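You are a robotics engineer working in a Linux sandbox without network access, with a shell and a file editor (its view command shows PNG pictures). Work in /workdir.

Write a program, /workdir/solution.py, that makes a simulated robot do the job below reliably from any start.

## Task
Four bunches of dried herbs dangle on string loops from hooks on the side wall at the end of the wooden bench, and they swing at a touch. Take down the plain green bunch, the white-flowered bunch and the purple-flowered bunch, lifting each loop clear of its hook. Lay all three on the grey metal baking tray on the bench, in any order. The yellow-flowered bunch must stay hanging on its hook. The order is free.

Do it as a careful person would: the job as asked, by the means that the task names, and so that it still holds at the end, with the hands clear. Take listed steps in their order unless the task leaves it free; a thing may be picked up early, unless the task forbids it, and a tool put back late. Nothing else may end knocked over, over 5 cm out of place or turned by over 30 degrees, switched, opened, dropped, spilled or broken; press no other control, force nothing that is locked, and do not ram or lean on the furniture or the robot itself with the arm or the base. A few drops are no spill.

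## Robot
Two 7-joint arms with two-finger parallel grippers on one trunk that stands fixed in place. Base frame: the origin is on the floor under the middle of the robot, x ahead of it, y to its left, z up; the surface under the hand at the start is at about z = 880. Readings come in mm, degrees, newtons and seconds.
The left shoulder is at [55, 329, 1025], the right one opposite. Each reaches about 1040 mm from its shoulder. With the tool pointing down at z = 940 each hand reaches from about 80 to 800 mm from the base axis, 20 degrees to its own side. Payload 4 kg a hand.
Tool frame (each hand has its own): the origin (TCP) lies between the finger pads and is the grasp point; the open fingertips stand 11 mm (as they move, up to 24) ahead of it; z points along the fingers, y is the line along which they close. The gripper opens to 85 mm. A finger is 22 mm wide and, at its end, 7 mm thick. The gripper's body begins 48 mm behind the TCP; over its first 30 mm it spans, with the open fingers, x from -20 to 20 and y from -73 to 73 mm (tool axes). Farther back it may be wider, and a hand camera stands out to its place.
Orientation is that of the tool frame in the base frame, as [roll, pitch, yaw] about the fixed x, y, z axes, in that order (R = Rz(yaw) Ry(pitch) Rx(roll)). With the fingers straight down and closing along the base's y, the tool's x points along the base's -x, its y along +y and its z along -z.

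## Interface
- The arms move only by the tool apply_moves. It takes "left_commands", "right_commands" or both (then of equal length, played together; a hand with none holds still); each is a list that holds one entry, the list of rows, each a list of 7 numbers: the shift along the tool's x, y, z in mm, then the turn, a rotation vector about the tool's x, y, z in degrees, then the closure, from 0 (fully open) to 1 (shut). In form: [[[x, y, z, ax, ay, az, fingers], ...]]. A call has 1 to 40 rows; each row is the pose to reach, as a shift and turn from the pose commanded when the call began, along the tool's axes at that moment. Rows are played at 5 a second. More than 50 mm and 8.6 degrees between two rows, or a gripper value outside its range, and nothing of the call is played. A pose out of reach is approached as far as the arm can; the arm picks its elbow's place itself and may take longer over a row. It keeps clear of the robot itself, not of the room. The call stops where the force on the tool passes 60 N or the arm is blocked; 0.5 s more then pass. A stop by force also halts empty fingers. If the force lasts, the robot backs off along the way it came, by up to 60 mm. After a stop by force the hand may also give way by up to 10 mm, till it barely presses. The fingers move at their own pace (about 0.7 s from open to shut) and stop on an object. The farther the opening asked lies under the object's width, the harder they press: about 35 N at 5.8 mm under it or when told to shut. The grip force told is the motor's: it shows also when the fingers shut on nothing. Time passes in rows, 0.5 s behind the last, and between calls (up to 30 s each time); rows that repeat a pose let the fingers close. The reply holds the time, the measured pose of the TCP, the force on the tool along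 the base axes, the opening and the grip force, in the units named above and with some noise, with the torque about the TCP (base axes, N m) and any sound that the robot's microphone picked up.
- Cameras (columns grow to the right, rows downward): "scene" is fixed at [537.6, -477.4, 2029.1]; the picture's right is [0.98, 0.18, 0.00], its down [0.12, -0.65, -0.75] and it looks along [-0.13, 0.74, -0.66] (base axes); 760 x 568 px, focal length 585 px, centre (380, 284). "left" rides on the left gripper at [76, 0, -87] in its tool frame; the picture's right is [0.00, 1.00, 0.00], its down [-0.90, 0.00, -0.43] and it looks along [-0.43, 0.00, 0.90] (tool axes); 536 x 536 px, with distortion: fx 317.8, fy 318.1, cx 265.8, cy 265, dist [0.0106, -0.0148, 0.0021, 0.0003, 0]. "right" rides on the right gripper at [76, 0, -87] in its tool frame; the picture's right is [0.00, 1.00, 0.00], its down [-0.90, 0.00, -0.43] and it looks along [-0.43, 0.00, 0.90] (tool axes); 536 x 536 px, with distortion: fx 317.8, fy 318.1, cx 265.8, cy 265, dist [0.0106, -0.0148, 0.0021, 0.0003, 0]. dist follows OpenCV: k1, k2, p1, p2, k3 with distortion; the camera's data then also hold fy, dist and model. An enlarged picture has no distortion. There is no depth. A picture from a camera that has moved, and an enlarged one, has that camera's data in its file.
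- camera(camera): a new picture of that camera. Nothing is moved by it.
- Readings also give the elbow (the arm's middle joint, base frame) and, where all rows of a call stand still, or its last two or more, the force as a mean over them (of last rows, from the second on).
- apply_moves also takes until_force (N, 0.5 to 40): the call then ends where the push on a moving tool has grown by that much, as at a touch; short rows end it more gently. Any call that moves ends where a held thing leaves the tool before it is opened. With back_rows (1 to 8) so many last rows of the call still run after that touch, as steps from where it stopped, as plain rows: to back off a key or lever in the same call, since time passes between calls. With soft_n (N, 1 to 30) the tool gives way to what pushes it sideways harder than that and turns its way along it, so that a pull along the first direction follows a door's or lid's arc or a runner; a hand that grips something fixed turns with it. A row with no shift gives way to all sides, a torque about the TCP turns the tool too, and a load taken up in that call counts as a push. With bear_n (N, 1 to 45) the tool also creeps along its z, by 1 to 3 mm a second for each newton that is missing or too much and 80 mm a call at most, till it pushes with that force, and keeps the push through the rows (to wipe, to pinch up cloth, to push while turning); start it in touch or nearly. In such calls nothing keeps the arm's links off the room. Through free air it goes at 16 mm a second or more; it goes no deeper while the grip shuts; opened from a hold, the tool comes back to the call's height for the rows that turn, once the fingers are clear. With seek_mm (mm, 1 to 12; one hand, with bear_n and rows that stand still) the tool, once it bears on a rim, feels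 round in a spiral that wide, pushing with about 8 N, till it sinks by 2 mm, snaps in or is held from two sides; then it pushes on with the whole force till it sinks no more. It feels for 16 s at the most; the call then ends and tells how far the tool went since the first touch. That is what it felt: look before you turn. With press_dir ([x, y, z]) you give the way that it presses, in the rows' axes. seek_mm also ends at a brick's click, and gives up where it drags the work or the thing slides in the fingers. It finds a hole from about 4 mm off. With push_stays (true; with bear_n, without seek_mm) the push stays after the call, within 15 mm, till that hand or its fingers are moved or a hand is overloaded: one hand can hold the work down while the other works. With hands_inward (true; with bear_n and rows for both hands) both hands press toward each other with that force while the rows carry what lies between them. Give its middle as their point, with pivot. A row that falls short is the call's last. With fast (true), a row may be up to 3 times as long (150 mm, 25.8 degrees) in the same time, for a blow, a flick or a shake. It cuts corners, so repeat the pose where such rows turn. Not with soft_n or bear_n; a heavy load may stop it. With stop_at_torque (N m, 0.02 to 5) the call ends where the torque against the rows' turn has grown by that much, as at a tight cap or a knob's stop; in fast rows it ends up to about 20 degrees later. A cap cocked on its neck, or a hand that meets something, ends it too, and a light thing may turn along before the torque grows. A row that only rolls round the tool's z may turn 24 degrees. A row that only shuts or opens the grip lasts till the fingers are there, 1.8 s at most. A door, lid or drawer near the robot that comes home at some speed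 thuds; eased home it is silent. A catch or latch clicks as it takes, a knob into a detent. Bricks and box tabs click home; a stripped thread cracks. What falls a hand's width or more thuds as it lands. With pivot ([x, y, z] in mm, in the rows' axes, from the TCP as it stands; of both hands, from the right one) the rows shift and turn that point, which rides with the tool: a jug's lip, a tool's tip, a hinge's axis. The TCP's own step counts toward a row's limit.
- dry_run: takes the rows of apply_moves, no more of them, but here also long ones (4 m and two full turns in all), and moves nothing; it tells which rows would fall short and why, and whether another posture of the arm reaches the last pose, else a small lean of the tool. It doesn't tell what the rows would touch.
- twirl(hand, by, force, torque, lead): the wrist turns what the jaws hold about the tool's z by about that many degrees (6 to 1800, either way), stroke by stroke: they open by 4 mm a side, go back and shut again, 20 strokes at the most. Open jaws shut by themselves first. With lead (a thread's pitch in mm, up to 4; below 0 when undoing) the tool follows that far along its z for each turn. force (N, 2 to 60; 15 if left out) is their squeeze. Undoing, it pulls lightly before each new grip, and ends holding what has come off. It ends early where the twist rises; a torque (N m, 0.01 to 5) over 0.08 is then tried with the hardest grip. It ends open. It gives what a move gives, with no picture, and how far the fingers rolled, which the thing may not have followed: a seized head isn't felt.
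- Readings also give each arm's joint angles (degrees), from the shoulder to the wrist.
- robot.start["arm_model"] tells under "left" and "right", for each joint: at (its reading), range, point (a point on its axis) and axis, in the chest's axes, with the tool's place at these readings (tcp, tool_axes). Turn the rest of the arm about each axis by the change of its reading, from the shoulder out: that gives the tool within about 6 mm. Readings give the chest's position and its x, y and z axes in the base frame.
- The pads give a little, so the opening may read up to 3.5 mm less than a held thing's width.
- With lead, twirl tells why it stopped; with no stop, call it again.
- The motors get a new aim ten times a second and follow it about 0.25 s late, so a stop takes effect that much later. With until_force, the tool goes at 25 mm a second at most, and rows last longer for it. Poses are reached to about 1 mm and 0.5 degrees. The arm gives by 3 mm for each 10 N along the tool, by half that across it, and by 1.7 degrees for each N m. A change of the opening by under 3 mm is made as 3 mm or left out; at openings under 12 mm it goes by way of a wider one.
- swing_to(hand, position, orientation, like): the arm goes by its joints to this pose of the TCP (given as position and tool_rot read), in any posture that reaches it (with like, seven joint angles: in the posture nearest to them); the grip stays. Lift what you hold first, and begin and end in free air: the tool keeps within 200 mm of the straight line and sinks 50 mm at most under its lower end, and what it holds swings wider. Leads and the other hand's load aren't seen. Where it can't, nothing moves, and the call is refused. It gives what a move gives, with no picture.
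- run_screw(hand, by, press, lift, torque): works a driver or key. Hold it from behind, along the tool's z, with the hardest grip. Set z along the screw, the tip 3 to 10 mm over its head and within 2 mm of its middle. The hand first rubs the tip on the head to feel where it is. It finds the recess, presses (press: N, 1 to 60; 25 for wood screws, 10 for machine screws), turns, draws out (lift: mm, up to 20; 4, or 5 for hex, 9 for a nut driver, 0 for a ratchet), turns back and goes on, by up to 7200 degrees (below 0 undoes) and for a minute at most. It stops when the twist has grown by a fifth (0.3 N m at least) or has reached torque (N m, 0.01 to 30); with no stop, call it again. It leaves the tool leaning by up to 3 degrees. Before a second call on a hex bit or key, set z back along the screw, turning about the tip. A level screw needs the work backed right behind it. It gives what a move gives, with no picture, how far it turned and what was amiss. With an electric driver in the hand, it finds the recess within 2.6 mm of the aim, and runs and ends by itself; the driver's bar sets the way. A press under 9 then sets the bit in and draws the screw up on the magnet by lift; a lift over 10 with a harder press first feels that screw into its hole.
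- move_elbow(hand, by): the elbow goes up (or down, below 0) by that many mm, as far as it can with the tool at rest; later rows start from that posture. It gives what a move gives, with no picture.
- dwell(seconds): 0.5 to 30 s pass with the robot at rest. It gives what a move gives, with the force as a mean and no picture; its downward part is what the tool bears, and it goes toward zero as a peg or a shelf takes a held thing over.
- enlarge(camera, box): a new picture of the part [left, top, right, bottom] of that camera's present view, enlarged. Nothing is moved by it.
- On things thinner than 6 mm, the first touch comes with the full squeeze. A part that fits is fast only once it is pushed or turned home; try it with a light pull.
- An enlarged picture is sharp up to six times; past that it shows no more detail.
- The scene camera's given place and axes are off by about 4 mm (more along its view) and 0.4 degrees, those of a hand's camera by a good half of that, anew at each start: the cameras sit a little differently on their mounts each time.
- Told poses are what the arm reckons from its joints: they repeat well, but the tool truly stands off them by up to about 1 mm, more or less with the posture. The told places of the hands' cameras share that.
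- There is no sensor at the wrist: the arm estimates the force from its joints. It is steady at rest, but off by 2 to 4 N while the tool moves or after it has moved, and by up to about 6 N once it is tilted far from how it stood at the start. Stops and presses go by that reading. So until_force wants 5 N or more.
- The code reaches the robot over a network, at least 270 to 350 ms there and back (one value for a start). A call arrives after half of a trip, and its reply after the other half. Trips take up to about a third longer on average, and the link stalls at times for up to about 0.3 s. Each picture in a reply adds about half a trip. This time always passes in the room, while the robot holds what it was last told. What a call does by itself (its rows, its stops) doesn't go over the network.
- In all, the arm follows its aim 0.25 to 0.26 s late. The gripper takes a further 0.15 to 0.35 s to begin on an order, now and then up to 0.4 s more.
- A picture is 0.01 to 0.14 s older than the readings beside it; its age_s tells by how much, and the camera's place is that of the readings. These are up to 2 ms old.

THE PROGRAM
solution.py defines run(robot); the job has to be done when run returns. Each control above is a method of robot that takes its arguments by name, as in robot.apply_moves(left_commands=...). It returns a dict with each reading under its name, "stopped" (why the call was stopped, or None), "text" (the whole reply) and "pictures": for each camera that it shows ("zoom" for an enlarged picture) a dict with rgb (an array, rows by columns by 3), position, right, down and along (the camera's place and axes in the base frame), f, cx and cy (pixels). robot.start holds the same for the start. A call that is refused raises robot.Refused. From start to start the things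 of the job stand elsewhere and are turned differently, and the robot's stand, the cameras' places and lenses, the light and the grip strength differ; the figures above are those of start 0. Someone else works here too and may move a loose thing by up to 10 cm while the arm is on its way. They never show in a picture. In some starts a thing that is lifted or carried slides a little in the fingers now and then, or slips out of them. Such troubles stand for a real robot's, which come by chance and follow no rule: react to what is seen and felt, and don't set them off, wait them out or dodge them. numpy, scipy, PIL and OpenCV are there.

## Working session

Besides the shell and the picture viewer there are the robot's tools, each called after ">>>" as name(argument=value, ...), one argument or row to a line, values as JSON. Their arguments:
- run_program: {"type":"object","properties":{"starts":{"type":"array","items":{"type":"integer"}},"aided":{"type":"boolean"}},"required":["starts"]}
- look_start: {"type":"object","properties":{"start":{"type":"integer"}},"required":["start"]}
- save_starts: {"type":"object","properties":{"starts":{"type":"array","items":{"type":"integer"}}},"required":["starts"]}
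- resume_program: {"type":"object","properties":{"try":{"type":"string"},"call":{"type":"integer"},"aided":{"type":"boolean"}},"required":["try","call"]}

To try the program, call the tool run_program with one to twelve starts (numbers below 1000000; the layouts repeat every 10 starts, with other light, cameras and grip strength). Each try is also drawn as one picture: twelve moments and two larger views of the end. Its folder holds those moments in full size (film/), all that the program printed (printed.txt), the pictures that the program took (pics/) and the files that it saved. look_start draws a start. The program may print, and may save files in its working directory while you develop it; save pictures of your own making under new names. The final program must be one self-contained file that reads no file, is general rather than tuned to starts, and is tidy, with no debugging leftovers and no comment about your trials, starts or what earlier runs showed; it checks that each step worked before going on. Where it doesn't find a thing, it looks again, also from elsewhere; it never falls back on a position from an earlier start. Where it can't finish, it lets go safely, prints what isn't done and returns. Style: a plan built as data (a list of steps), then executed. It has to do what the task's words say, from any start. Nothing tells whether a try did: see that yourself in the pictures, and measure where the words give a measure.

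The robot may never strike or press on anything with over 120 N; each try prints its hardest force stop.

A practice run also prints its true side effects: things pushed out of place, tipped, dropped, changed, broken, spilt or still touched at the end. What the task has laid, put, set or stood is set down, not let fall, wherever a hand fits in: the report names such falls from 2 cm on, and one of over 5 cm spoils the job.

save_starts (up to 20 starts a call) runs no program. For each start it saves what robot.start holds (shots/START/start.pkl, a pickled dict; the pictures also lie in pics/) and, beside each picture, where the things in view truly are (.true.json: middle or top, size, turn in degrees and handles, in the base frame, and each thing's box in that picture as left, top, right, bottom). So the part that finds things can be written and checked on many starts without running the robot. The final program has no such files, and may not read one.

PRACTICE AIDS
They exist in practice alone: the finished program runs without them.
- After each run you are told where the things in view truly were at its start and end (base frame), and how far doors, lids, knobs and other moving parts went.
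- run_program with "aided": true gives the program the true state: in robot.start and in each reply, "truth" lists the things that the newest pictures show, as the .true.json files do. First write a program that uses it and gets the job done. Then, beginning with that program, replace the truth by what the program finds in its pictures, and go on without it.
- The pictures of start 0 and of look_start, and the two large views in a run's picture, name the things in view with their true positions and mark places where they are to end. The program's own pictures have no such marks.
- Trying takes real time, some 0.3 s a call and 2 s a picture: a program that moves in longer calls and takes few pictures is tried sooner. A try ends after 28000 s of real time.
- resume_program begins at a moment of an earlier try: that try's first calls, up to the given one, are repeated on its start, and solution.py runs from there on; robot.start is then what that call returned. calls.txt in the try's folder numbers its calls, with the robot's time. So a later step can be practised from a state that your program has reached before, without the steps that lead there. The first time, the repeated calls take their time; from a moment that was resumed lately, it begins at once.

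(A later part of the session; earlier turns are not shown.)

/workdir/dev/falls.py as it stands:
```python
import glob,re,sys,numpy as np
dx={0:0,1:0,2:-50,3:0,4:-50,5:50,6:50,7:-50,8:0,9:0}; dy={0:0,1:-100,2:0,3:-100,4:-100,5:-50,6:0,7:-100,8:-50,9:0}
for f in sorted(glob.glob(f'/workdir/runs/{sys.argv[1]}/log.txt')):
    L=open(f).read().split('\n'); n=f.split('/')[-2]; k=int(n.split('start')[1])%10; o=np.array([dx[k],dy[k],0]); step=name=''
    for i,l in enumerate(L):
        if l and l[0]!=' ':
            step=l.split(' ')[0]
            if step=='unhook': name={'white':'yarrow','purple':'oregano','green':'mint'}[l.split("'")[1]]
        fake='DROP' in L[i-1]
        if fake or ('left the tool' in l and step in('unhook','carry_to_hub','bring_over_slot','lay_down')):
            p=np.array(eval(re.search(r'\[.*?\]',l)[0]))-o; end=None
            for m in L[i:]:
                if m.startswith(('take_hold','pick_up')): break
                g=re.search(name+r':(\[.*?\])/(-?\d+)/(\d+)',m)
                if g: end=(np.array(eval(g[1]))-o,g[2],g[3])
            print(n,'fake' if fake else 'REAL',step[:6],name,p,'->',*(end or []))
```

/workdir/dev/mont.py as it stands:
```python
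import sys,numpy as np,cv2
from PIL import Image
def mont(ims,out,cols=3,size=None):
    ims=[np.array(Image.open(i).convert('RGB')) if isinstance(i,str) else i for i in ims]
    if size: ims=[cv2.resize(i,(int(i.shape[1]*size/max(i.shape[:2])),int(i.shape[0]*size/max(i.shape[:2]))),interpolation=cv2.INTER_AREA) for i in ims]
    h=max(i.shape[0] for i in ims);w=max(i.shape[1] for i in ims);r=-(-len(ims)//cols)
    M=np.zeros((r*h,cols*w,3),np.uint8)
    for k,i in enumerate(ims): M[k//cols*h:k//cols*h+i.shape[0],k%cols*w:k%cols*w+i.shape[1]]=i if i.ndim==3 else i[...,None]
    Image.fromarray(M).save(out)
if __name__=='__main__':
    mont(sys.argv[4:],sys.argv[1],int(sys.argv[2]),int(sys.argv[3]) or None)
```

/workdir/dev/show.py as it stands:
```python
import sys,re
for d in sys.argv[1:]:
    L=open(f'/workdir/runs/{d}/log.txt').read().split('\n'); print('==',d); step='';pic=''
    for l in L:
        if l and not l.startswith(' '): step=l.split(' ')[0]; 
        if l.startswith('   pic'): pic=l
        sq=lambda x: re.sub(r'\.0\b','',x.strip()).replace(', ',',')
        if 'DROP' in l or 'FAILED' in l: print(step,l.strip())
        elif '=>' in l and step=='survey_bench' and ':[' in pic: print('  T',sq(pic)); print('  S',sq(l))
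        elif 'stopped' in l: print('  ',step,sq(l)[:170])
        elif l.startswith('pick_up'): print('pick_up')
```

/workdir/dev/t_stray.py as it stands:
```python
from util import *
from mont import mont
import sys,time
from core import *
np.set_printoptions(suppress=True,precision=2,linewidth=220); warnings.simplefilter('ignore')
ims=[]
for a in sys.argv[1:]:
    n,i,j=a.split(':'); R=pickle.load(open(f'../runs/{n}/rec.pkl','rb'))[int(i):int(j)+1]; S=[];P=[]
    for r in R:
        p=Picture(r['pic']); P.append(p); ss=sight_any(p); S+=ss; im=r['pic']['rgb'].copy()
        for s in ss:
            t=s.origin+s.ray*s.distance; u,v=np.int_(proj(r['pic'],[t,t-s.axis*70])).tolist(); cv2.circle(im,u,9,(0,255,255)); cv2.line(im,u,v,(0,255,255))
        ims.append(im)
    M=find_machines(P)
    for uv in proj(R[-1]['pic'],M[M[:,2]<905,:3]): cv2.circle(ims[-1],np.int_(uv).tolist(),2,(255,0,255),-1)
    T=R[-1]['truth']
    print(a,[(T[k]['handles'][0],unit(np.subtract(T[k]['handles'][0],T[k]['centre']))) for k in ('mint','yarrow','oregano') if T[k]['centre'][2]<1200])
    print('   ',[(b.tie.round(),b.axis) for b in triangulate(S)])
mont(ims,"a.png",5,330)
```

```bash
cd /workdir/dev && python falls.py '015*'; python show.py 015_start3 015_start7 015_start12 | grep -v take_hold | cut -c1-150
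```

```text
015_start12 fake carry_ yarrow [ 395  648 1284] -> [ 619  592 1031] -47 57
015_start12 fake carry_ oregano [ 450  644 1281] -> [131 611 890] -150 99
015_start12 fake carry_ mint [ 398  628 1258] -> [198 390 932] -113 85
015_start3 fake carry_ yarrow [ 401  588 1235] -> [459 376 932] -118 85
015_start3 fake carry_ oregano [ 432  666 1314] -> [-258  282   23] -136 95
015_start3 fake carry_ mint [ 402  547 1233] -> [590 756 923] 63 89
015_start7 fake carry_ yarrow [ 376  655 1302] -> [273 365 912] -121 94
015_start7 fake unhook oregano [ 451  708 1390] -> [ 597  652 1103] -29 23
015_start7 REAL carry_ oregano [ 453  534 1000] -> [425 644 900] 105 98
015_start7 fake carry_ mint [ 372  631 1270] -> [ 303  652 1110] 0 0
015_start7 REAL lay_do mint [314 635 951] -> [311 649 908] 88 95
== 015_start3
carry_to_hub DROP
carry_to_hub FAILED
  T pic 11 yarrow:[459,276,932]/-118/85 [410,219] 61
  S => [409. 221.] 61 slot 0 [([456,275,938],[-0.45,-0.89,0.05],None)] cpu 20.1
pick_up
   lay_down apply 198.7 [446,288,918] F [0,0,1] w 18.4 16.7 q [-2,19,-14,109,11,50,-79] [199,341,1422] stopped in row 16 (left hand): the force on the
  T pic 16 yarrow:[440,279,907]/62/95 [410,218] 61
  S => [409. 221.] 61 slot 0 [([442,280,899],[0.46,0.89,0.01],0)] cpu 4.1
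carry_to_hub DROP
carry_to_hub FAILED
  T pic 34 yarrow:[440,278,907]/61/95 oregano:[-258,182,23]/-136/95 [410,218] 61
  S => [408. 220.] 61 slot 0 [([441,281,911],[0.45,0.89,-0.07],0)] cpu 56.7
carry_to_hub DROP
carry_to_hub FAILED
  T pic 52 mint:[590,656,923]/63/89 yarrow:[440,278,907]/61/95 oregano:[-258,182,23]/-136/95 [410,218] 61
  S => [408. 221.] 61 slot 0 [([441,281,910],[0.45,0.89,-0.07],0),([592,660,927],[0.45,0.89,-0],None)] cpu 52.8
pick_up
   lay_down apply 605 [457,165,926] F [0,1,0] w 54.4 15.7 q [35,24,14,100,-1,56,-89] [204,234,1407] stopped in row 15 (left hand): the force on the to
  T pic 71 mint:[487,259,900]/73/98 yarrow:[433,283,907]/61/95 oregano:[-258,182,23]/-136/95 [410,218] 61
  S => [409. 221.] 61 slot -1 [([487,262,905],[0.31,0.95,-0.1],-1),([434,285,911],[0.45,0.89,-0.07],0)] cpu 60
== 015_start7
carry_to_hub DROP
carry_to_hub FAILED
  T pic 13 yarrow:[223,265,912]/-121/94 [328,467] -84
  S => [328. 467.] 96 slot 0 [([222,261,916],[-0.5,-0.86,-0.05],None)] cpu 20.6
pick_up
   pick_up apply 157.4 [223,264,923] F [1,-1,3] w 22 27.2 q [-9,-6,-20,138,-9,50,116] [7,327,1441] stopped in row 2 (left hand): the held thing left t
   lay_down apply 198 [320,542,918] F [0,-1,1] w 21.6 21.9 q [-24,12,14,119,0,46,-57] [142,371,1435] stopped in row 17 (left hand): the force on the t
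  T pic 18 yarrow:[321,541,907]/96/95 [328,467] -84
  S => [328. 467.] 96 slot 0 [([320,543,899],[-0.12,0.99,-0.01],0)] cpu 4.9
unhook DROP
unhook FAILED
  T pic 38 yarrow:[321,541,907]/96/95 oregano:[547,552,1103]/-29/23 [328,467] -84
  S => [328. 467.] 96 slot 0 [([322,543,911],[-0.1,0.99,-0.07],0),([546,553,1095],[0.57,-0.02,0.82],None)] cpu 68.2
pick_up
   lay_down apply 471.5 [400,447,959] F [0,-1,3] w 39.6 2 q [-30,15,0,107,-15,62,-64] [153,390,1430] stopped in row 9 (left hand): the force on the to
lay_down FAILED
   carry_to_hub apply 480.8 [403,434,1000] F [-1,0,2] w 18.7 0 q [-28,11,0,103,-14,68,-69] [134,376,1436] stopped in row 2 (left hand): the held thing
carry_to_hub FAILED
  T pic 47 yarrow:[320,540,907]/96/95 oregano:[375,544,900]/105/98 [328,467] -84
  S => [328. 467.] 96 slot -1 [([376,547,899],[-0.27,0.96,-0.01],-1),([320,543,899],[-0.12,0.99,-0],0)] cpu 3.5
carry_to_hub DROP
carry_to_hub FAILED
  T pic 58 mint:[253,552,1110]/0/0 yarrow:[342,538,907]/90/95 oregano:[404,545,900]/97/98 [328,467] -84
  S => [328. 467.] 96 slot -1 [([343,541,912],[0,1,-0.07],0),([405,548,904],[-0.1,0.99,-0.1],-1),([247,558,1087],[-0.52,0.35,0.78],None)] cpu 18.7
pick_up
   lay_down apply 678 [264,535,951] F [-1,0,1] w 15.8 0.2 q [-43,13,13,112,-12,68,-25] [130,404,1433] stopped in row 10 (left hand): the held thing le
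lay_down FAILED
  T pic 71 mint:[261,549,908]/88/95 yarrow:[374,535,907]/79/95 oregano:[409,545,900]/95/98 [328,467] -84
  S => [328. 466.] 96 slot 1 [([376,537,911],[0.17,0.98,-0.07],None),([410,548,905],[-0.07,0.99,-0.1],-1),([262,552,909],[0.03,1,-0.08],1)] cpu 17.9
== 015_start12
carry_to_hub DROP
carry_to_hub FAILED
  T pic 11 yarrow:[569,592,1031]/-47/57 [320,349] 2
  S => [323. 351.] 2 slot 0 [([570,592,1035],[0.58,-0.64,0.5],None)] cpu 10
pick_up
   lay_down apply 174.3 [333,351,924] F [0,1,0] w 41.3 19.1 q [5,2,10,129,0,43,3] [80,333,1445] stopped in row 16 (left hand): the force on the tool c
  T pic 16 yarrow:[395,352,907]/2/95 [320,349] 2
  S => [323. 351.] 2 slot 0 [([401,352,899],[1,0.03,0.01],0)] cpu 5.2
carry_to_hub DROP
carry_to_hub FAILED
  T pic 34 yarrow:[395,352,907]/2/95 oregano:[81,611,890]/-150/99 [320,349] 2
  S => [323. 351.] 2 slot 0 [([399,353,909],[1,0.02,-0.08],0)] cpu 65.4
carry_to_hub DROP
carry_to_hub FAILED
  T pic 52 mint:[148,390,932]/-113/85 yarrow:[373,409,907]/28/95 oregano:[81,611,890]/-150/99 [320,349] 2
  S => [323. 351.] 2 slot 0 [([377,411,910],[0.89,0.45,-0.08],None),([150,388,934],[-0.41,-0.91,0.03],None)] cpu 63
pick_up
   lay_down apply 661 [401,296,917] F [-1,0,0] w 19.2 16.2 q [-4,12,-13,119,6,44,-21] [151,343,1435] stopped in row 16 (left hand): the force on the t
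  T pic 71 mint:[390,294,907]/10/95 yarrow:[386,382,907]/13/95 oregano:[81,611,890]/-150/99 [320,349] 2
  S => [323. 351.] 2 slot -1 [([390,384,908],[0.97,0.22,-0.08],0),([393,296,908],[0.98,0.17,-0.08],-1)] cpu 62.6
```

```bash
cd /workdir/dev && python t_stray.py 015_start12:20:22 015_start12:29:29 015_start12:32:32 | cut -c1-200
```

```text
015_start12:20:22 [([395.0, 352.0, 907.0], array([ 1.  ,  0.03, -0.08])), ([81.0, 611.0, 890.0], array([-0.86, -0.49, -0.17]))]
    [(array([399., 354., 910.]), array([ 1.  ,  0.03, -0.08]))]
015_start12:29:29 [([395.0, 352.0, 907.0], array([ 1.  ,  0.03, -0.08])), ([81.0, 611.0, 890.0], array([-0.86, -0.49, -0.17]))]
    []
015_start12:32:32 [([395.0, 352.0, 907.0], array([ 1.  ,  0.03, -0.08])), ([81.0, 611.0, 890.0], array([-0.86, -0.49, -0.17]))]
    []
```

View /workdir/dev/a.png

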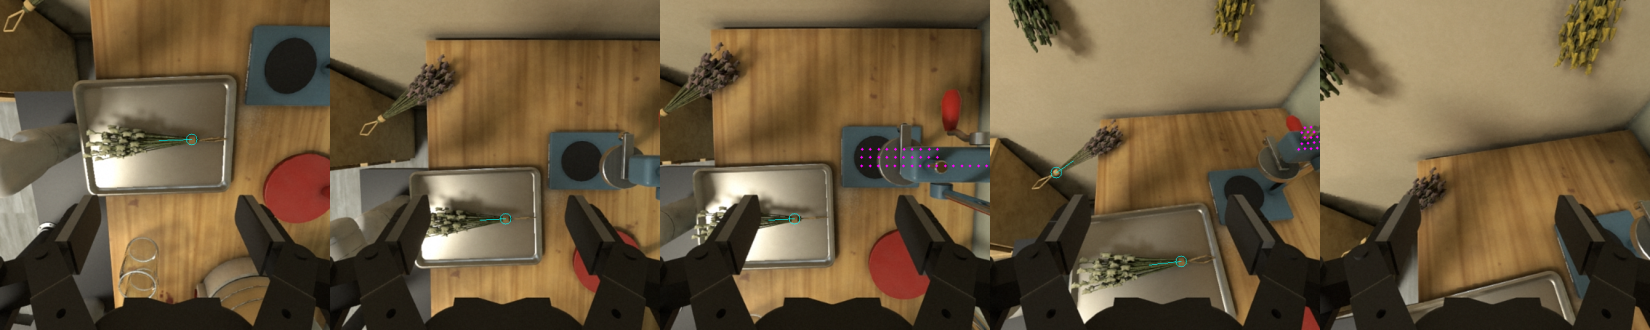

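```bash
cd /workdir/dev && cat build.sh && wc -l p*.py && cat p1_head.py p2_vision.py
```

```text
#!/bin/sh
# usage: build.sh [extra files to append]
cd /workdir/dev && cat p1_head.py p2_vision.py p3_tray.py p4_hand.py p5_job.py > core.py && cat core.py "$@" > ../solution.py && python -m py_compile core.py
  141 p1_head.py
  279 p2_vision.py
  100 p3_tray.py
  154 p4_hand.py
  456 p5_job.py
 1130 total
"""Take the green, white and purple herb bunches off their hooks and lay them on the baking tray.

The left hand does the work and its camera does the looking. All lengths are in mm and all
angles in degrees, in the base frame; the wall with the hooks is on the robot's left (+y).
"""
import functools
import itertools
import warnings
from collections import Counter, namedtuple
from dataclasses import dataclass, field

import cv2
import numpy as np
from scipy.optimize import linear_sum_assignment, minimize
from scipy.spatial.distance import cdist
from scipy.spatial.transform import Rotation

WANTED = ("white", "purple", "green")
STAYS = "yellow"

# Bench and tray.
BENCH_Z = 880.0
TRAY_FLOOR_Z = BENCH_Z + 7
TRAY_RIM_Z = BENCH_Z + 18
TRAY_HALF = np.array([170.0, 130.0])

# A bunch is a cone of stems. It is measured from its tie, the twine band under the loop.
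TIE_TO_HEAD = 226.0
TIE_RADIUS = 12.0
HEAD_RADIUS = 42.0
TIE_TO_WALL = 50.0

X, Y, Z = np.eye(3)


class Trouble(Exception):
    """A step did not work."""


# ---------------------------------------------------------------- geometry

Pose = namedtuple("Pose", "position axes")


def unit(vector):
    return np.asarray(vector, float) / np.linalg.norm(vector)


def heading(angle):
    """The level unit vector at this angle from +x."""
    return np.array([np.cos(np.radians(angle)), np.sin(np.radians(angle)), 0.0])


def bearing(vector):
    return float(np.degrees(np.arctan2(vector[1], vector[0])))


def wrap(angle, period=360.0):
    return (angle + period / 2) % period - period / 2


def tool_axes(facing, raised):
    """Fingers straight down with the camera on the `facing` side, then raised toward that side."""
    ahead, up = heading(facing), np.radians(raised)
    z = np.sin(up) * ahead - np.cos(up) * Z
    x = np.cos(up) * ahead + np.sin(up) * Z
    return np.column_stack([x, np.cross(z, x), z])


def pose(position, facing=90.0, raised=90.0):
    """By default the fingers point level at the wall, with the camera on top."""
    return Pose(np.array(position, float), tool_axes(facing, raised))


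def shifted(start, by):
    return Pose(start.position + by, start.axes)


def apart(first, second):
    """How much two poses differ, with 3 mm for each degree."""
    turn = np.degrees(Rotation.from_matrix(first.axes.T @ second.axes).magnitude())
    return float(np.linalg.norm(first.position - second.position) + 3 * turn)


def between(start, end, step, turn):
    """Evenly spaced poses after `start`, up to and including `end`."""
    shift = end.position - start.position
    twist = Rotation.from_matrix(start.axes.T @ end.axes).as_rotvec(degrees=True)
    count = max(1, int(np.ceil(max(np.linalg.norm(shift) / step, np.linalg.norm(twist) / turn))))
    return [Pose(start.position + shift * part,
                 start.axes @ Rotation.from_rotvec(twist * part, degrees=True).as_matrix())
            for part in np.arange(1, count + 1) / count]


def along_path(path, step, turn):
    return [each for start, end in zip(path, path[1:]) for each in between(start, end, step, turn)]


def bunch_radius(toward_head):
    return np.interp(toward_head, [0, TIE_TO_HEAD], [TIE_RADIUS, HEAD_RADIUS])


@dataclass(eq=False)
class Bunch:
    tie: np.ndarray
    axis: np.ndarray  # unit vector from the head toward the loop

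    def point(self, toward_head):
        return self.tie - np.multiply.outer(toward_head, self.axis)

    def hangs(self):
        return self.tie[2] > BENCH_Z + TIE_TO_HEAD + 100

    def balls(self):
        """Rows of x, y, z and radius that fill the bunch."""
        spots = np.arange(-60.0, TIE_TO_HEAD - 10, 15)
        return np.column_stack([self.point(spots), bunch_radius(spots)])


@dataclass(eq=False)
class Tray:
    centre: np.ndarray  # at the height of the rim
    yaw: float  # of the long side

    def point(self, along, across):
        return (self.centre + np.multiply.outer(along, heading(self.yaw))
                + np.multiply.outer(across, heading(self.yaw + 90)))

    def local(self, point):
        return np.array([heading(self.yaw), heading(self.yaw + 90)]) @ (point - self.centre)

    def margin(self, point):
        """How far inside the rim a point lies, seen from above."""
        return float(np.min(TRAY_HALF - np.abs(self.local(point))))

    def offset_from(self, other):
        """About how far the rim is from the rim of `other`."""
        turned = np.radians(abs(wrap(self.yaw - other.yaw, 180)))
        return float(np.linalg.norm(self.centre - other.centre) + TRAY_HALF[0] * turned)


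# ---------------------------------------------------------------- pictures

def warmth(colours):
    """High on the orange wood, low on grey metal; light and shade leave it nearly unchanged."""
    return colours[..., 0] - colours[..., 2]


def green_tint(colours):
    red, green, blue = np.moveaxis(colours, -1, 0)
    return np.minimum(3 * green - 2 * red - blue, 1.2 * (green - blue))


def wood_warmth(colours):
    """The warmth of the bench top in the present light."""
    warm = warmth(colours)
    orange = warm[(warm > 0.65) & (colours[..., 1] - colours[..., 2] > 0.5 * warm)]
    return float(np.percentile(orange, 70)) if len(orange) > 500 else 1.0


class Picture:
    """A picture of the hand camera, sampled as log RGB at points of the base frame."""

    def __init__(self, data, holding=False):
        self.origin = np.array(data["position"], float)
        self.axes = np.array([data["right"], data["down"], data["along"]], float)
        self.focal = data["f"], data.get("fy", data["f"])
        self.centre = data["cx"], data["cy"]
        self.dist = data.get("dist", np.zeros(5))
        self.image = np.log(cv2.GaussianBlur(np.float32(data["rgb"]), (0, 0), 0.6) + 8)
        rows, columns = np.indices(self.image.shape[:2])
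        side = np.abs(columns - self.centre[0]) / self.focal[0]
        low = (rows - self.centre[1]) / self.focal[1]
        if holding:
            fingers = low > 0.07 + 0.6 * np.maximum(side - 0.2, 0)
        else:
            fingers = ((low > 0.14) & (side > 0.33)) | (low > 0.66)
        self.image[fingers] = np.nan
        self.wood = wood_warmth(self.image[~fingers])
        self.tint = float(np.median(green_tint(self.image[~fingers])))

    def greenness(self, colours):
        """High on the stems of the herbs; about zero on twine, wood, metal, paint and the wall."""
        return np.clip(green_tint(colours) - self.tint, 0, 0.5)

    def sample(self, points):
        """Log RGB for a grid of points; NaN outside the picture and behind the fingers."""
        seen = (points - self.origin) @ self.axes.T
        depth = np.maximum(seen[..., 2], 1.0)
        x, y = np.clip(seen[..., 0] / depth, -1.2, 1.2), np.clip(seen[..., 1] / depth, -1.2, 1.2)
        k1, k2, p1, p2, k3 = self.dist
        r2 = x * x + y * y
        radial = 1 + r2 * (k1 + r2 * (k2 + r2 * k3))
        u = (x * radial + 2 * p1 * x * y + p2 * (r2 + 2 * x * x)) * self.focal[0] + self.centre[0]
        v = (y * radial + 2 * p2 * x * y + p1 * (r2 + 2 * y * y)) * self.focal[1] + self.centre[1]
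        return cv2.remap(self.image, np.float32(u), np.float32(v), cv2.INTER_LINEAR,
                         borderMode=cv2.BORDER_CONSTANT, borderValue=(np.nan,) * 3)

    def patch(self, origin, first, rows, second, columns):
        """The plane origin + rows * first + columns * second as an image."""
        return self.sample(origin + rows[:, None, None] * first + columns[None, :, None] * second)


def turned_image(image, angle):
    """The square image with its row and column axes turned by `angle` about its middle."""
    size = image.shape[0]
    matrix = cv2.getRotationMatrix2D(((size - 1) / 2, (size - 1) / 2), -float(angle), 1.0)
    return cv2.warpAffine(image, matrix, (size, size), borderMode=cv2.BORDER_CONSTANT)


def turned_axes(first, second, angle):
    cos, sin = heading(angle)[:2]
    return cos * first + sin * second, cos * second - sin * first


def climb(score, steps):
    """The offset near zero with the highest score, and that score."""
    simplex = np.vstack([np.zeros(len(steps)), np.diag(steps)])
    best = minimize(lambda offset: -score(offset), simplex[0], method="Nelder-Mead",
                    options={"initial_simplex": simplex, "xatol": 0.05, "fatol": 1e-4, "maxfev": 250})
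    return best.x, -best.fun


# ---------------------------------------------------------------- finding bunches

HEAD_COLOURS = {"green": (-0.75, -0.13, 0.15), "white": (-0.5, -0.06, 0.1),
                "purple": (-0.8, 0.06, -0.04), "yellow": (-0.5, 0.03, 0.49)}

Sighting = namedtuple("Sighting", "origin ray axis distance score")


def tie_pattern(pitch):
    """The cut ends, the gap of the tie and the widening stems, along and across a bunch."""
    along, across = np.arange(-70.0, 28.1, pitch), np.arange(-22.0, 22.1, pitch)
    s, t = along[:, None], np.abs(across)[None, :]
    ends = np.minimum(np.minimum(s - 7, 17 - s), 4.5 - t)
    stems = np.minimum(-8 - s, 5 - 0.13 * s - t)
    return along, across, np.float32(1 / (1 + np.exp(-1.3 * np.maximum(ends, stems))))


def fit_tie(picture, tie, axis):
    """Refine a rough tie to a sighting; None if it is no tie on green stems."""
    along, across, pattern = tie_pattern(1.0)
    weight = 1 + 5 * np.exp(-(along[:, None] / 22) ** 2 - (across[None, :] / 9) ** 2)
    side = unit(np.cross(tie - picture.origin, axis))

    def placed(offset):
        return (tie + offset[0] * axis + offset[1] * side, *turned_axes(axis, side, offset[2]),
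                np.exp(np.clip(offset[3] / 30, -0.35, 0.35)))

    def view(offset):
        origin, first, second, scale = placed(offset)
        return picture.patch(origin, first, along * scale, second, across * scale)

    def dark_green(colours):
        return picture.greenness(colours) - 0.3 * colours[..., 0]

    def likeness(offset):
        image = dark_green(view(offset))
        seen = np.isfinite(image)
        if seen.mean() < 0.8:
            return -1.0
        spread = np.cov(image[seen], pattern[seen], aweights=weight[seen])
        return spread[0, 1] / np.sqrt((spread[0, 0] + 0.002) * spread[1, 1])

    offset, score = climb(likeness, [2.5, 2.0, 4.0, 3.0])
    spine = view(offset)[:, np.abs(across) <= 2].mean(axis=1)
    band, stems = spine[np.abs(along) <= 3].mean(axis=0), spine[np.abs(along + 32) <= 18].mean(axis=0)
    ends = dark_green(spine[np.abs(along - 12) <= 5]).max() - dark_green(band)
    redder, greener, bluer = band - stems
    is_twine = redder > max(0.35, greener + 0.09, bluer)
    if not (score > 0.64 and ends > 0.25 and is_twine and picture.greenness(stems) > 0.12):
        return None
    origin, first, _, scale = placed(offset)
    reach = origin - picture.origin
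    return Sighting(picture.origin, unit(reach), first, np.linalg.norm(reach) / scale, score)


def sight_ties(picture, normal, up, distances, turns):
    """Ties in one picture, on planes at these distances, with the loop turned this far from `up`."""
    pitch = 2.0
    along, across, pattern = tie_pattern(pitch)
    side = np.cross(normal, up)
    rough = []
    for distance in distances:
        middle = picture.origin + picture.axes[2] * distance / (picture.axes[2] @ normal)
        count = int(1.25 * distance / pitch)
        grid = np.arange(-count, count + 1) * pitch
        green = np.nan_to_num(picture.greenness(picture.patch(middle, up, grid, side, grid)))
        for turn in turns:
            image = turned_image(green, turn)
            match = cv2.matchTemplate(image, pattern, cv2.TM_CCOEFF_NORMED)
            contrast = cv2.matchTemplate(image, pattern, cv2.TM_CCOEFF) / (pattern.var() * pattern.size)
            match[contrast < 0.12] = 0
            peaks = (match > 0.45) & (match == cv2.dilate(match, np.ones((9, 9), np.uint8)))
            first, second = turned_axes(up, side, turn)
            rough += [(match[row, column],
                       middle + (grid[row] - along[0]) * first + (grid[column] - across[0]) * second, first)
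                      for row, column in zip(*np.nonzero(peaks))]
    tried, found = [], []
    for _, tie, axis in sorted(rough, key=lambda each: -each[0]):
        ray, near = unit(tie - picture.origin), 10 / np.linalg.norm(tie - picture.origin)
        if len(tried) < 40 and all(np.linalg.norm(ray - other) > near for other in tried):
            tried.append(ray)
            found.append(fit_tie(picture, tie, axis))
    return distinct(filter(None, found))


def distinct(sightings):
    """The best sighting of each tie in one picture, best first."""
    kept = []
    for each in sorted(sightings, key=lambda each: -each.score):
        if all(np.linalg.norm(each.ray - other.ray) * other.distance > 13 for other in kept):
            kept.append(each)
    return kept


def sight_lying(picture):
    height = picture.origin[2] - TRAY_FLOOR_Z - TIE_RADIUS
    return sight_ties(picture, -Z, Y, [height], np.arange(0.0, 360.0, 12.0))


def sight_upright(picture, turns=(0.0,)):
    return sight_ties(picture, Y, Z, (190, 240, 300, 375, 470, 590), turns)


def sight_any(picture):
    """Lying bunches, and standing or leaning ones if the picture looks toward the wall."""
    slanting = picture.axes[2] @ Y > 0.3
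    return distinct(sight_lying(picture) + (sight_upright(picture, np.arange(-42.0, 43.0, 14.0)) if slanting else []))


def on_plane(sighting, point, normal):
    return sighting.origin + sighting.ray * ((point - sighting.origin) @ normal) / (sighting.ray @ normal)


def resight(picture, bunch):
    """The bunch with its tie put right sideways by a close picture; None if it is not there."""
    reach = bunch.tie - picture.origin
    normal = unit(reach - bunch.axis * (reach @ bunch.axis))
    for each in sight_ties(picture, normal, bunch.axis, [reach @ normal], (-12.0, 0.0, 12.0)):
        tie = on_plane(each, bunch.tie, normal)
        if np.linalg.norm(tie - bunch.tie) < 30:
            return Bunch(tie, bunch.axis)
    return None


def resting_axes(height):
    """The axes that a bunch can have with its tie this high over the bench."""
    if height > TIE_TO_HEAD - 10:
        return Z[None]
    rise = np.arcsin(max(height - 5, 0) / np.hypot(TIE_TO_HEAD, HEAD_RADIUS)) - np.arctan2(HEAD_RADIUS, TIE_TO_HEAD)
    turns = np.radians(np.arange(360))
    return np.cos(rise) * np.column_stack([np.cos(turns), np.sin(turns), 0 * turns]) + np.sin(rise) * Z


def meet(sightings):
    """The bunch that explains sightings from several places, or None if they disagree."""
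    flats = [np.eye(3) - np.outer(each.ray, each.ray) for each in sightings]
    tie = np.linalg.lstsq(sum(flats), sum(flat @ each.origin for flat, each in zip(flats, sightings)),
                          rcond=None)[0]
    for flat, each in zip(flats, sightings):
        size = (tie - each.origin) @ each.ray / each.distance
        if np.linalg.norm(flat @ (tie - each.origin)) > 5 or not 0.65 < size < 1.5:
            return None
    axes = resting_axes(tie[2] - BENCH_Z)
    agreement = np.array([axes @ unit(flat @ each.axis) / np.linalg.norm(axes @ flat, axis=1)
                          for flat, each in zip(flats, sightings)])
    best = np.argmax(agreement.sum(axis=0))
    return Bunch(tie, axes[best]) if agreement[:, best].min() > 0.9 else None


def triangulate(sightings):
    """The bunches whose ties are seen from at least two places, the surest first."""
    def elsewhere(sighting, group):
        return all(np.linalg.norm(sighting.origin - other.origin) > 35 for other in group)

    options = []
    for first, second in itertools.combinations(sightings, 2):
        group = [first, second]
        if elsewhere(second, [first]) and meet(group):
            for each in sightings:
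                if elsewhere(each, group) and meet(group + [each]):
                    group.append(each)
            bunch = meet(group)
            sizes = [np.linalg.norm(bunch.tie - each.origin) / each.distance for each in group]
            options.append((sum(each.score for each in group) - np.abs(np.log(sizes)).sum(), bunch, group))
    used, bunches = set(), []
    for _, bunch, group in sorted(options, key=lambda option: -option[0]):
        if used.isdisjoint(map(id, group)) and all(np.linalg.norm(bunch.tie - each.tie) > 18 for each in bunches):
            used.update(map(id, group))
            bunches.append(bunch)
    return bunches


def head_colour(pictures, bunch):
    """Lightness, redness and yellowness of a hanging head, as log ratios to the wall behind it."""
    pixels = []
    for picture in pictures:
        wall = picture.patch(bunch.tie, Z, np.arange(-40.0, 20, 4), X, np.arange(-60.0, 61, 4))
        head = picture.patch(bunch.tie - 170 * Z, Z, np.arange(-30.0, 31), X, np.arange(-18.0, 19))
        if np.isfinite(wall).any():
            pixels.append(head[np.isfinite(head[..., 0])] - np.nanmedian(wall, axis=(0, 1)))
    red, green, blue = np.vstack(pixels + [np.zeros((1, 3))]).T
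    return np.median([green, red - green, green - blue], axis=1)


def name_bunches(pictures, bunches, known):
    """The hanging bunches by the colour of their heads; one that is `known` keeps its name."""
    def unlike(bunch, name):
        if name in known and np.linalg.norm(known[name].tie - bunch.tie) < 40:
            return 0.0
        return np.linalg.norm((head_colour(pictures, bunch) - HEAD_COLOURS[name]) * [0.15, 1.5, 1])

    names = list(HEAD_COLOURS)
    misfit = np.array([[unlike(bunch, name) for name in names] for bunch in bunches]).reshape(-1, len(names))
    return {names[column]: Bunch(bunches[row].tie, Z)
            for row, column in zip(*linear_sum_assignment(misfit)) if misfit[row, column] < 0.25}
```

```bash
cd /workdir/dev && cat p3_tray.py p4_hand.py
```

```text
# ---------------------------------------------------------------- finding the tray

def rim_evidence(inside, outside):
    """0 to 1: how much two colours look like the tray's rim and what lies beyond it."""
    to_wood = np.tanh(np.maximum(warmth(outside) - warmth(inside), 0) / 0.35)
    to_shade = np.tanh(np.maximum(inside[..., 2] - outside[..., 2], 0) / 0.6)
    return 0.6 * to_wood + 0.4 * to_shade


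def rim_support(picture, tray, reach=2.0):
    """Rim evidence along both ends and both sides, a row for each; NaN where it is hidden."""
    spread = np.linspace(-0.85, 0.85, 30)
    edge = np.repeat([-1.0, 1.0], len(spread))
    spread, flat = np.tile(spread, 2), np.zeros(len(edge))
    gap = np.array([[-reach], [reach]])
    points = tray.point(np.r_[edge, spread] * TRAY_HALF[0] + np.r_[edge, flat] * gap,
                        np.r_[spread, edge] * TRAY_HALF[1] + np.r_[flat, edge] * gap)
    return rim_evidence(*picture.sample(points)).reshape(4, -1)


def tray_score(picture, tray, reach=2.0):
    """Rim in view counts by its evidence, hidden rim a little, and wood inside against it."""
    rim = np.nan_to_num(rim_support(picture, tray, reach), nan=0.15).mean()
    grid = np.linspace(-0.9, 0.9, 12)
    floor = tray.point(*np.meshgrid(grid * TRAY_HALF[0], grid * TRAY_HALF[1]))
    wood = np.nan_to_num(woodiness(picture.sample(floor), picture.wood)).mean()
    return float(rim - 0.4 * wood)


def woodiness(colours, wood):
    return np.clip((warmth(colours) - wood + 0.35) / 0.2, 0, 1)


def rough_trays(picture, around, radius, yaws):
    """For each yaw, the best place of the tray within `radius` of `around`; best first."""
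    pitch = 3.0
    count = int((radius + np.linalg.norm(TRAY_HALF) + 20) / pitch)
    grid = np.arange(-count, count + 1) * pitch
    middle = np.array([around[0], around[1], TRAY_RIM_Z])
    top = picture.patch(middle, X, grid, Y, grid)
    long, wide = (int(round(half / pitch)) for half in TRAY_HALF)
    found = []
    for yaw in yaws:
        image = turned_image(top, yaw)
        wood = np.float32(np.nan_to_num(woodiness(image, picture.wood)))
        score = -0.4 * cv2.blur(wood, (2 * wide - 7, 2 * long - 7))
        for axis, half, window in ((0, long, (2 * wide - 13, 1)), (1, wide, (1, 2 * long - 13))):
            for out in (-1, 1):
                evidence = rim_evidence(np.roll(image, out, axis), np.roll(image, -out, axis))
                score += np.roll(cv2.blur(np.nan_to_num(evidence, nan=0.15), window), -out * half, axis) / 4
        score[np.hypot(grid[:, None], grid[None, :]) > radius] = -1
        row, column = np.unravel_index(np.argmax(score), score.shape)
        found.append((score[row, column], Tray(Tray(middle, yaw).point(grid[row], grid[column]), yaw)))
    return [tray for _, tray in sorted(found, key=lambda each: -each[0])]


def fit_tray(picture, rough):
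    def placed(offset):
        return Tray(rough.point(offset[0], offset[1]), rough.yaw + offset[2])

    for reach in (5.0, 2.0):
        offset, score = climb(lambda trial: tray_score(picture, placed(trial), reach), [reach, reach, reach / 3])
        rough = placed(offset)
    return score, rough


def is_tray(picture, tray):
    """True if an end and a side of the rim are plain to see, and the rest agrees."""
    support = rim_support(picture, tray, 3.0)
    plain = (np.nan_to_num(support) > 0.35).mean(axis=1)
    return min(plain[:2].sum(), plain[2:].sum()) > 0.35 and np.nanmean(support) > 0.35


def find_tray(picture, like, radius, turn):
    """The tray within this distance and this turn of `like`, or None."""
    trials = rough_trays(picture, like.centre, radius, like.yaw + np.arange(-turn, turn, 3.0))[:4]
    _, tray = max((fit_tray(picture, rough) for rough in trials), key=lambda each: each[0])
    return tray if is_tray(picture, tray) else None


def tray_is_at(picture, tray):
    support = rim_support(picture, tray, 6.0)
    return np.isfinite(support).any() and np.nanmean(support) > 0.4


def find_machines(pictures):
    """Balls that fill the space over the painted feet of the machines on the bench."""
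    xs, ys = np.arange(400.0, 900.0, 5.0), np.arange(0.0, 850.0, 5.0)
    painted = np.zeros((len(xs), len(ys)), bool)
    for picture in pictures:
        top = picture.patch(TRAY_RIM_Z * Z, X, xs, Y, ys)
        redness = top[..., 0] - top[..., 1]
        painted |= (redness > 0.65) | ((redness < -0.08) & (warmth(top) < picture.wood - 0.8))
    feet = cv2.morphologyEx(np.uint8(painted), cv2.MORPH_OPEN, np.ones((3, 3)))
    feet = cv2.erode(cv2.dilate(feet, np.ones((21, 21))), np.ones((35, 35)))
    return np.array([[xs[4 * row], ys[4 * column], BENCH_Z + height, 20.0]
                     for row, column in np.argwhere(feet[::4, ::4])
                     for height in range(20, 400, 30)]).reshape(-1, 4)


# ---------------------------------------------------------------- the hand

OPEN = 85.0
NARROWEST = 12.0

# Newtons. The tie stands a firm grip; the dried stems stand only a light one.
FIRM_GRIP = 21.0
LIGHT_GRIP = 15.0
TOUCH = 8.0

# Joint angles. At the hooks the elbow is turned away from the wall.
VIEWING_POSTURE = (-90, -28, -92, 90, 60, 94, -92)
REACHING_POSTURE = (-80, -25, -85, 98, 62, 94, -93)
DOWNWARD_POSTURE = (-25, 0, -10, 73, 10, 103, -75)
SHOULDER = np.array([55.0, 329.0, 1025.0])
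WRIST_SPAN = 160.0  # how far the downward hand may face away from the line out from the shoulder

# Balls (x, y, z, radius) in the tool frame that fill the fingers, the wrist and the camera.
HAND_BALLS = np.array([[0, 28, 8, 9], [0, -28, 8, 9], [0, 36, -22, 17], [0, -36, -22, 17],
                       [0, 45, -60, 26], [0, -45, -60, 26], [0, 0, -100, 45], [0, 0, -150, 47],
                       [0, 0, -200, 47], [0, 0, -255, 50], [0, 0, -309, 62],
                       [78, 0, -95, 34], [58, 25, -162, 30], [58, -25, -162, 30]], float)

# How a bunch sits in the hand: the grip's distance from the tie, how far the stems lie ahead
# of the TCP, and the angle by which the head stands ahead of the fingers.
Hold = namedtuple("Hold", "along depth cant")


def room_along(path, balls, wall_y):
    """For each ball of the hand, its least gap to the balls, the wall and the bench on the path."""
    centres = np.array([each.position + HAND_BALLS[:, :3] @ each.axes.T
                        for each in [path[0], *along_path(path, 25, 15)]])
    to_balls = (cdist(centres.reshape(-1, 3), balls[:, :3]) - balls[:, 3]).min(axis=1, initial=1e3)
    gaps = [to_balls.reshape(centres.shape[:2]), wall_y - centres[..., 1], centres[..., 2] - BENCH_Z]
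    return np.min(gaps, axis=(0, 1)) - HAND_BALLS[:, 3]


def crowding(room):
    """Zero where the hand has ample room; grows quickly as it has less."""
    return float((np.maximum(np.minimum(HAND_BALLS[:, 3], 32) - room, 0) ** 2).sum() / 30)


class Hand:
    """The left hand. It keeps the way out of wherever it has gone."""

    def __init__(self, robot):
        self.robot = robot
        self.reading = robot.start
        self.opening = OPEN
        self.hold = None
        self.last_stop = None
        self.way_out = []

    @property
    def pose(self):
        turn = Rotation.from_euler("xyz", self.reading["left_tool_rot"], degrees=True)
        return Pose(np.array(self.reading["left_position"], float), turn.as_matrix())

    @property
    def squeeze(self):
        return self.reading["left_gripper_force"]

    def rows(self, poses):
        """The poses as rows, with turns that run on smoothly past 180 degrees."""
        now, rows, last = self.pose, [], np.zeros(3)
        for each in poses:
            turn = Rotation.from_matrix(now.axes.T @ each.axes).as_rotvec(degrees=True)
            last = turn if np.linalg.norm(turn - last) < 180 else turn - 360 * unit(turn)
            rows.append(np.r_[now.axes.T @ (each.position - now.position), last, 1 - self.opening / OPEN].tolist())
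        return [rows]

    def went_through(self, reading):
        """Take in the reply to a move and keep the grip firm; True if nothing stopped the move."""
        self.reading, self.last_stop = reading, reading["stopped"]
        if self.hold:
            self.firm_up(LIGHT_GRIP)
        return not self.last_stop

    def attempt(self, *path, step=35.0, **options):
        """Go through these poses; True if nothing stopped the hand."""
        poses = along_path([self.pose, *path], step, 7.0)
        for first in range(0, len(poses), 24):
            rows = self.rows(along_path([self.pose, *poses[first:first + 24]], 45.0, 8.0))
            if not self.went_through(self.robot.apply_moves(left_commands=rows, **options)):
                return False
        return True

    def feel(self, *path):
        """Go slowly through these poses; True if the hand and its load touch nothing."""
        return self.attempt(*path, step=5.0, until_force=TOUCH)

    def move(self, *path, within=40.0, **options):
        if not self.attempt(*path, **options):
            raise Trouble(f"the hand was {self.last_stop}")
        if apart(self.pose, path[-1]) > within:
            raise Trouble("the arm does not reach")

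    def reaches(self, *path):
        poses = along_path([self.pose, *path], 150.0, 30.0)
        return "fall short" not in self.robot.dry_run(left_commands=self.rows(poses))["text"]

    def swing(self, target, posture):
        """Go to a pose in free air and take up about this posture of the arm."""
        turn = Rotation.from_matrix(target.axes).as_euler("xyz", degrees=True)
        try:
            if not self.went_through(self.robot.swing_to(hand="left", position=target.position.tolist(),
                                                         orientation=turn.tolist(), like=list(posture))):
                raise Trouble(f"the arm was {self.last_stop}")
        except self.robot.Refused:
            self.move(target)

    def untwist(self):
        """With the hand at rest, turn the upper arm so that no joint meets its end on the way down."""
        if abs(self.reading["left_joint angles"][2] - DOWNWARD_POSTURE[2]) > 35:
            self.swing(self.pose, DOWNWARD_POSTURE)

    def leave(self):
        """Follow what is left of the way out."""
        if self.way_out:
            way, now = [self.way_out[0], *along_path(self.way_out, 30.0, 6.0)], self.pose
            nearest = int(np.argmin([apart(now, each) for each in way]))
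            self.move(*way[min(nearest + 1, len(way) - 1):], within=np.inf)
            self.way_out = []

    def look(self, view=None):
        if view:
            self.move(view, within=np.inf)
        return Picture(self.robot.camera(camera="left")["pictures"]["left"], self.opening < OPEN)

    def set_opening(self, width):
        self.opening = float(np.clip(width, NARROWEST, OPEN))
        for _ in range(3):
            self.reading = self.robot.apply_moves(left_commands=self.rows([self.pose] * 2))
            if not self.reading["stopped"]:
                break

    def grip(self, hold):
        self.set_opening(2 * bunch_radius(hold.along) + 1.3)
        self.hold = hold
        self.firm_up(FIRM_GRIP if hold.along < 10 else LIGHT_GRIP)

    def firm_up(self, force):
        """Close in small steps up to this force; the tapering stems come loose when they slide."""
        while self.squeeze < force and self.opening > NARROWEST + 3:
            self.set_opening(self.opening - (4.5 if self.squeeze < 9 else 3.1))
        if self.squeeze < 3:
            self.hold = None
            raise Trouble("there is no bunch in the fingers")

    def release(self, width):
        self.hold = None
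        self.set_opening(width)
```

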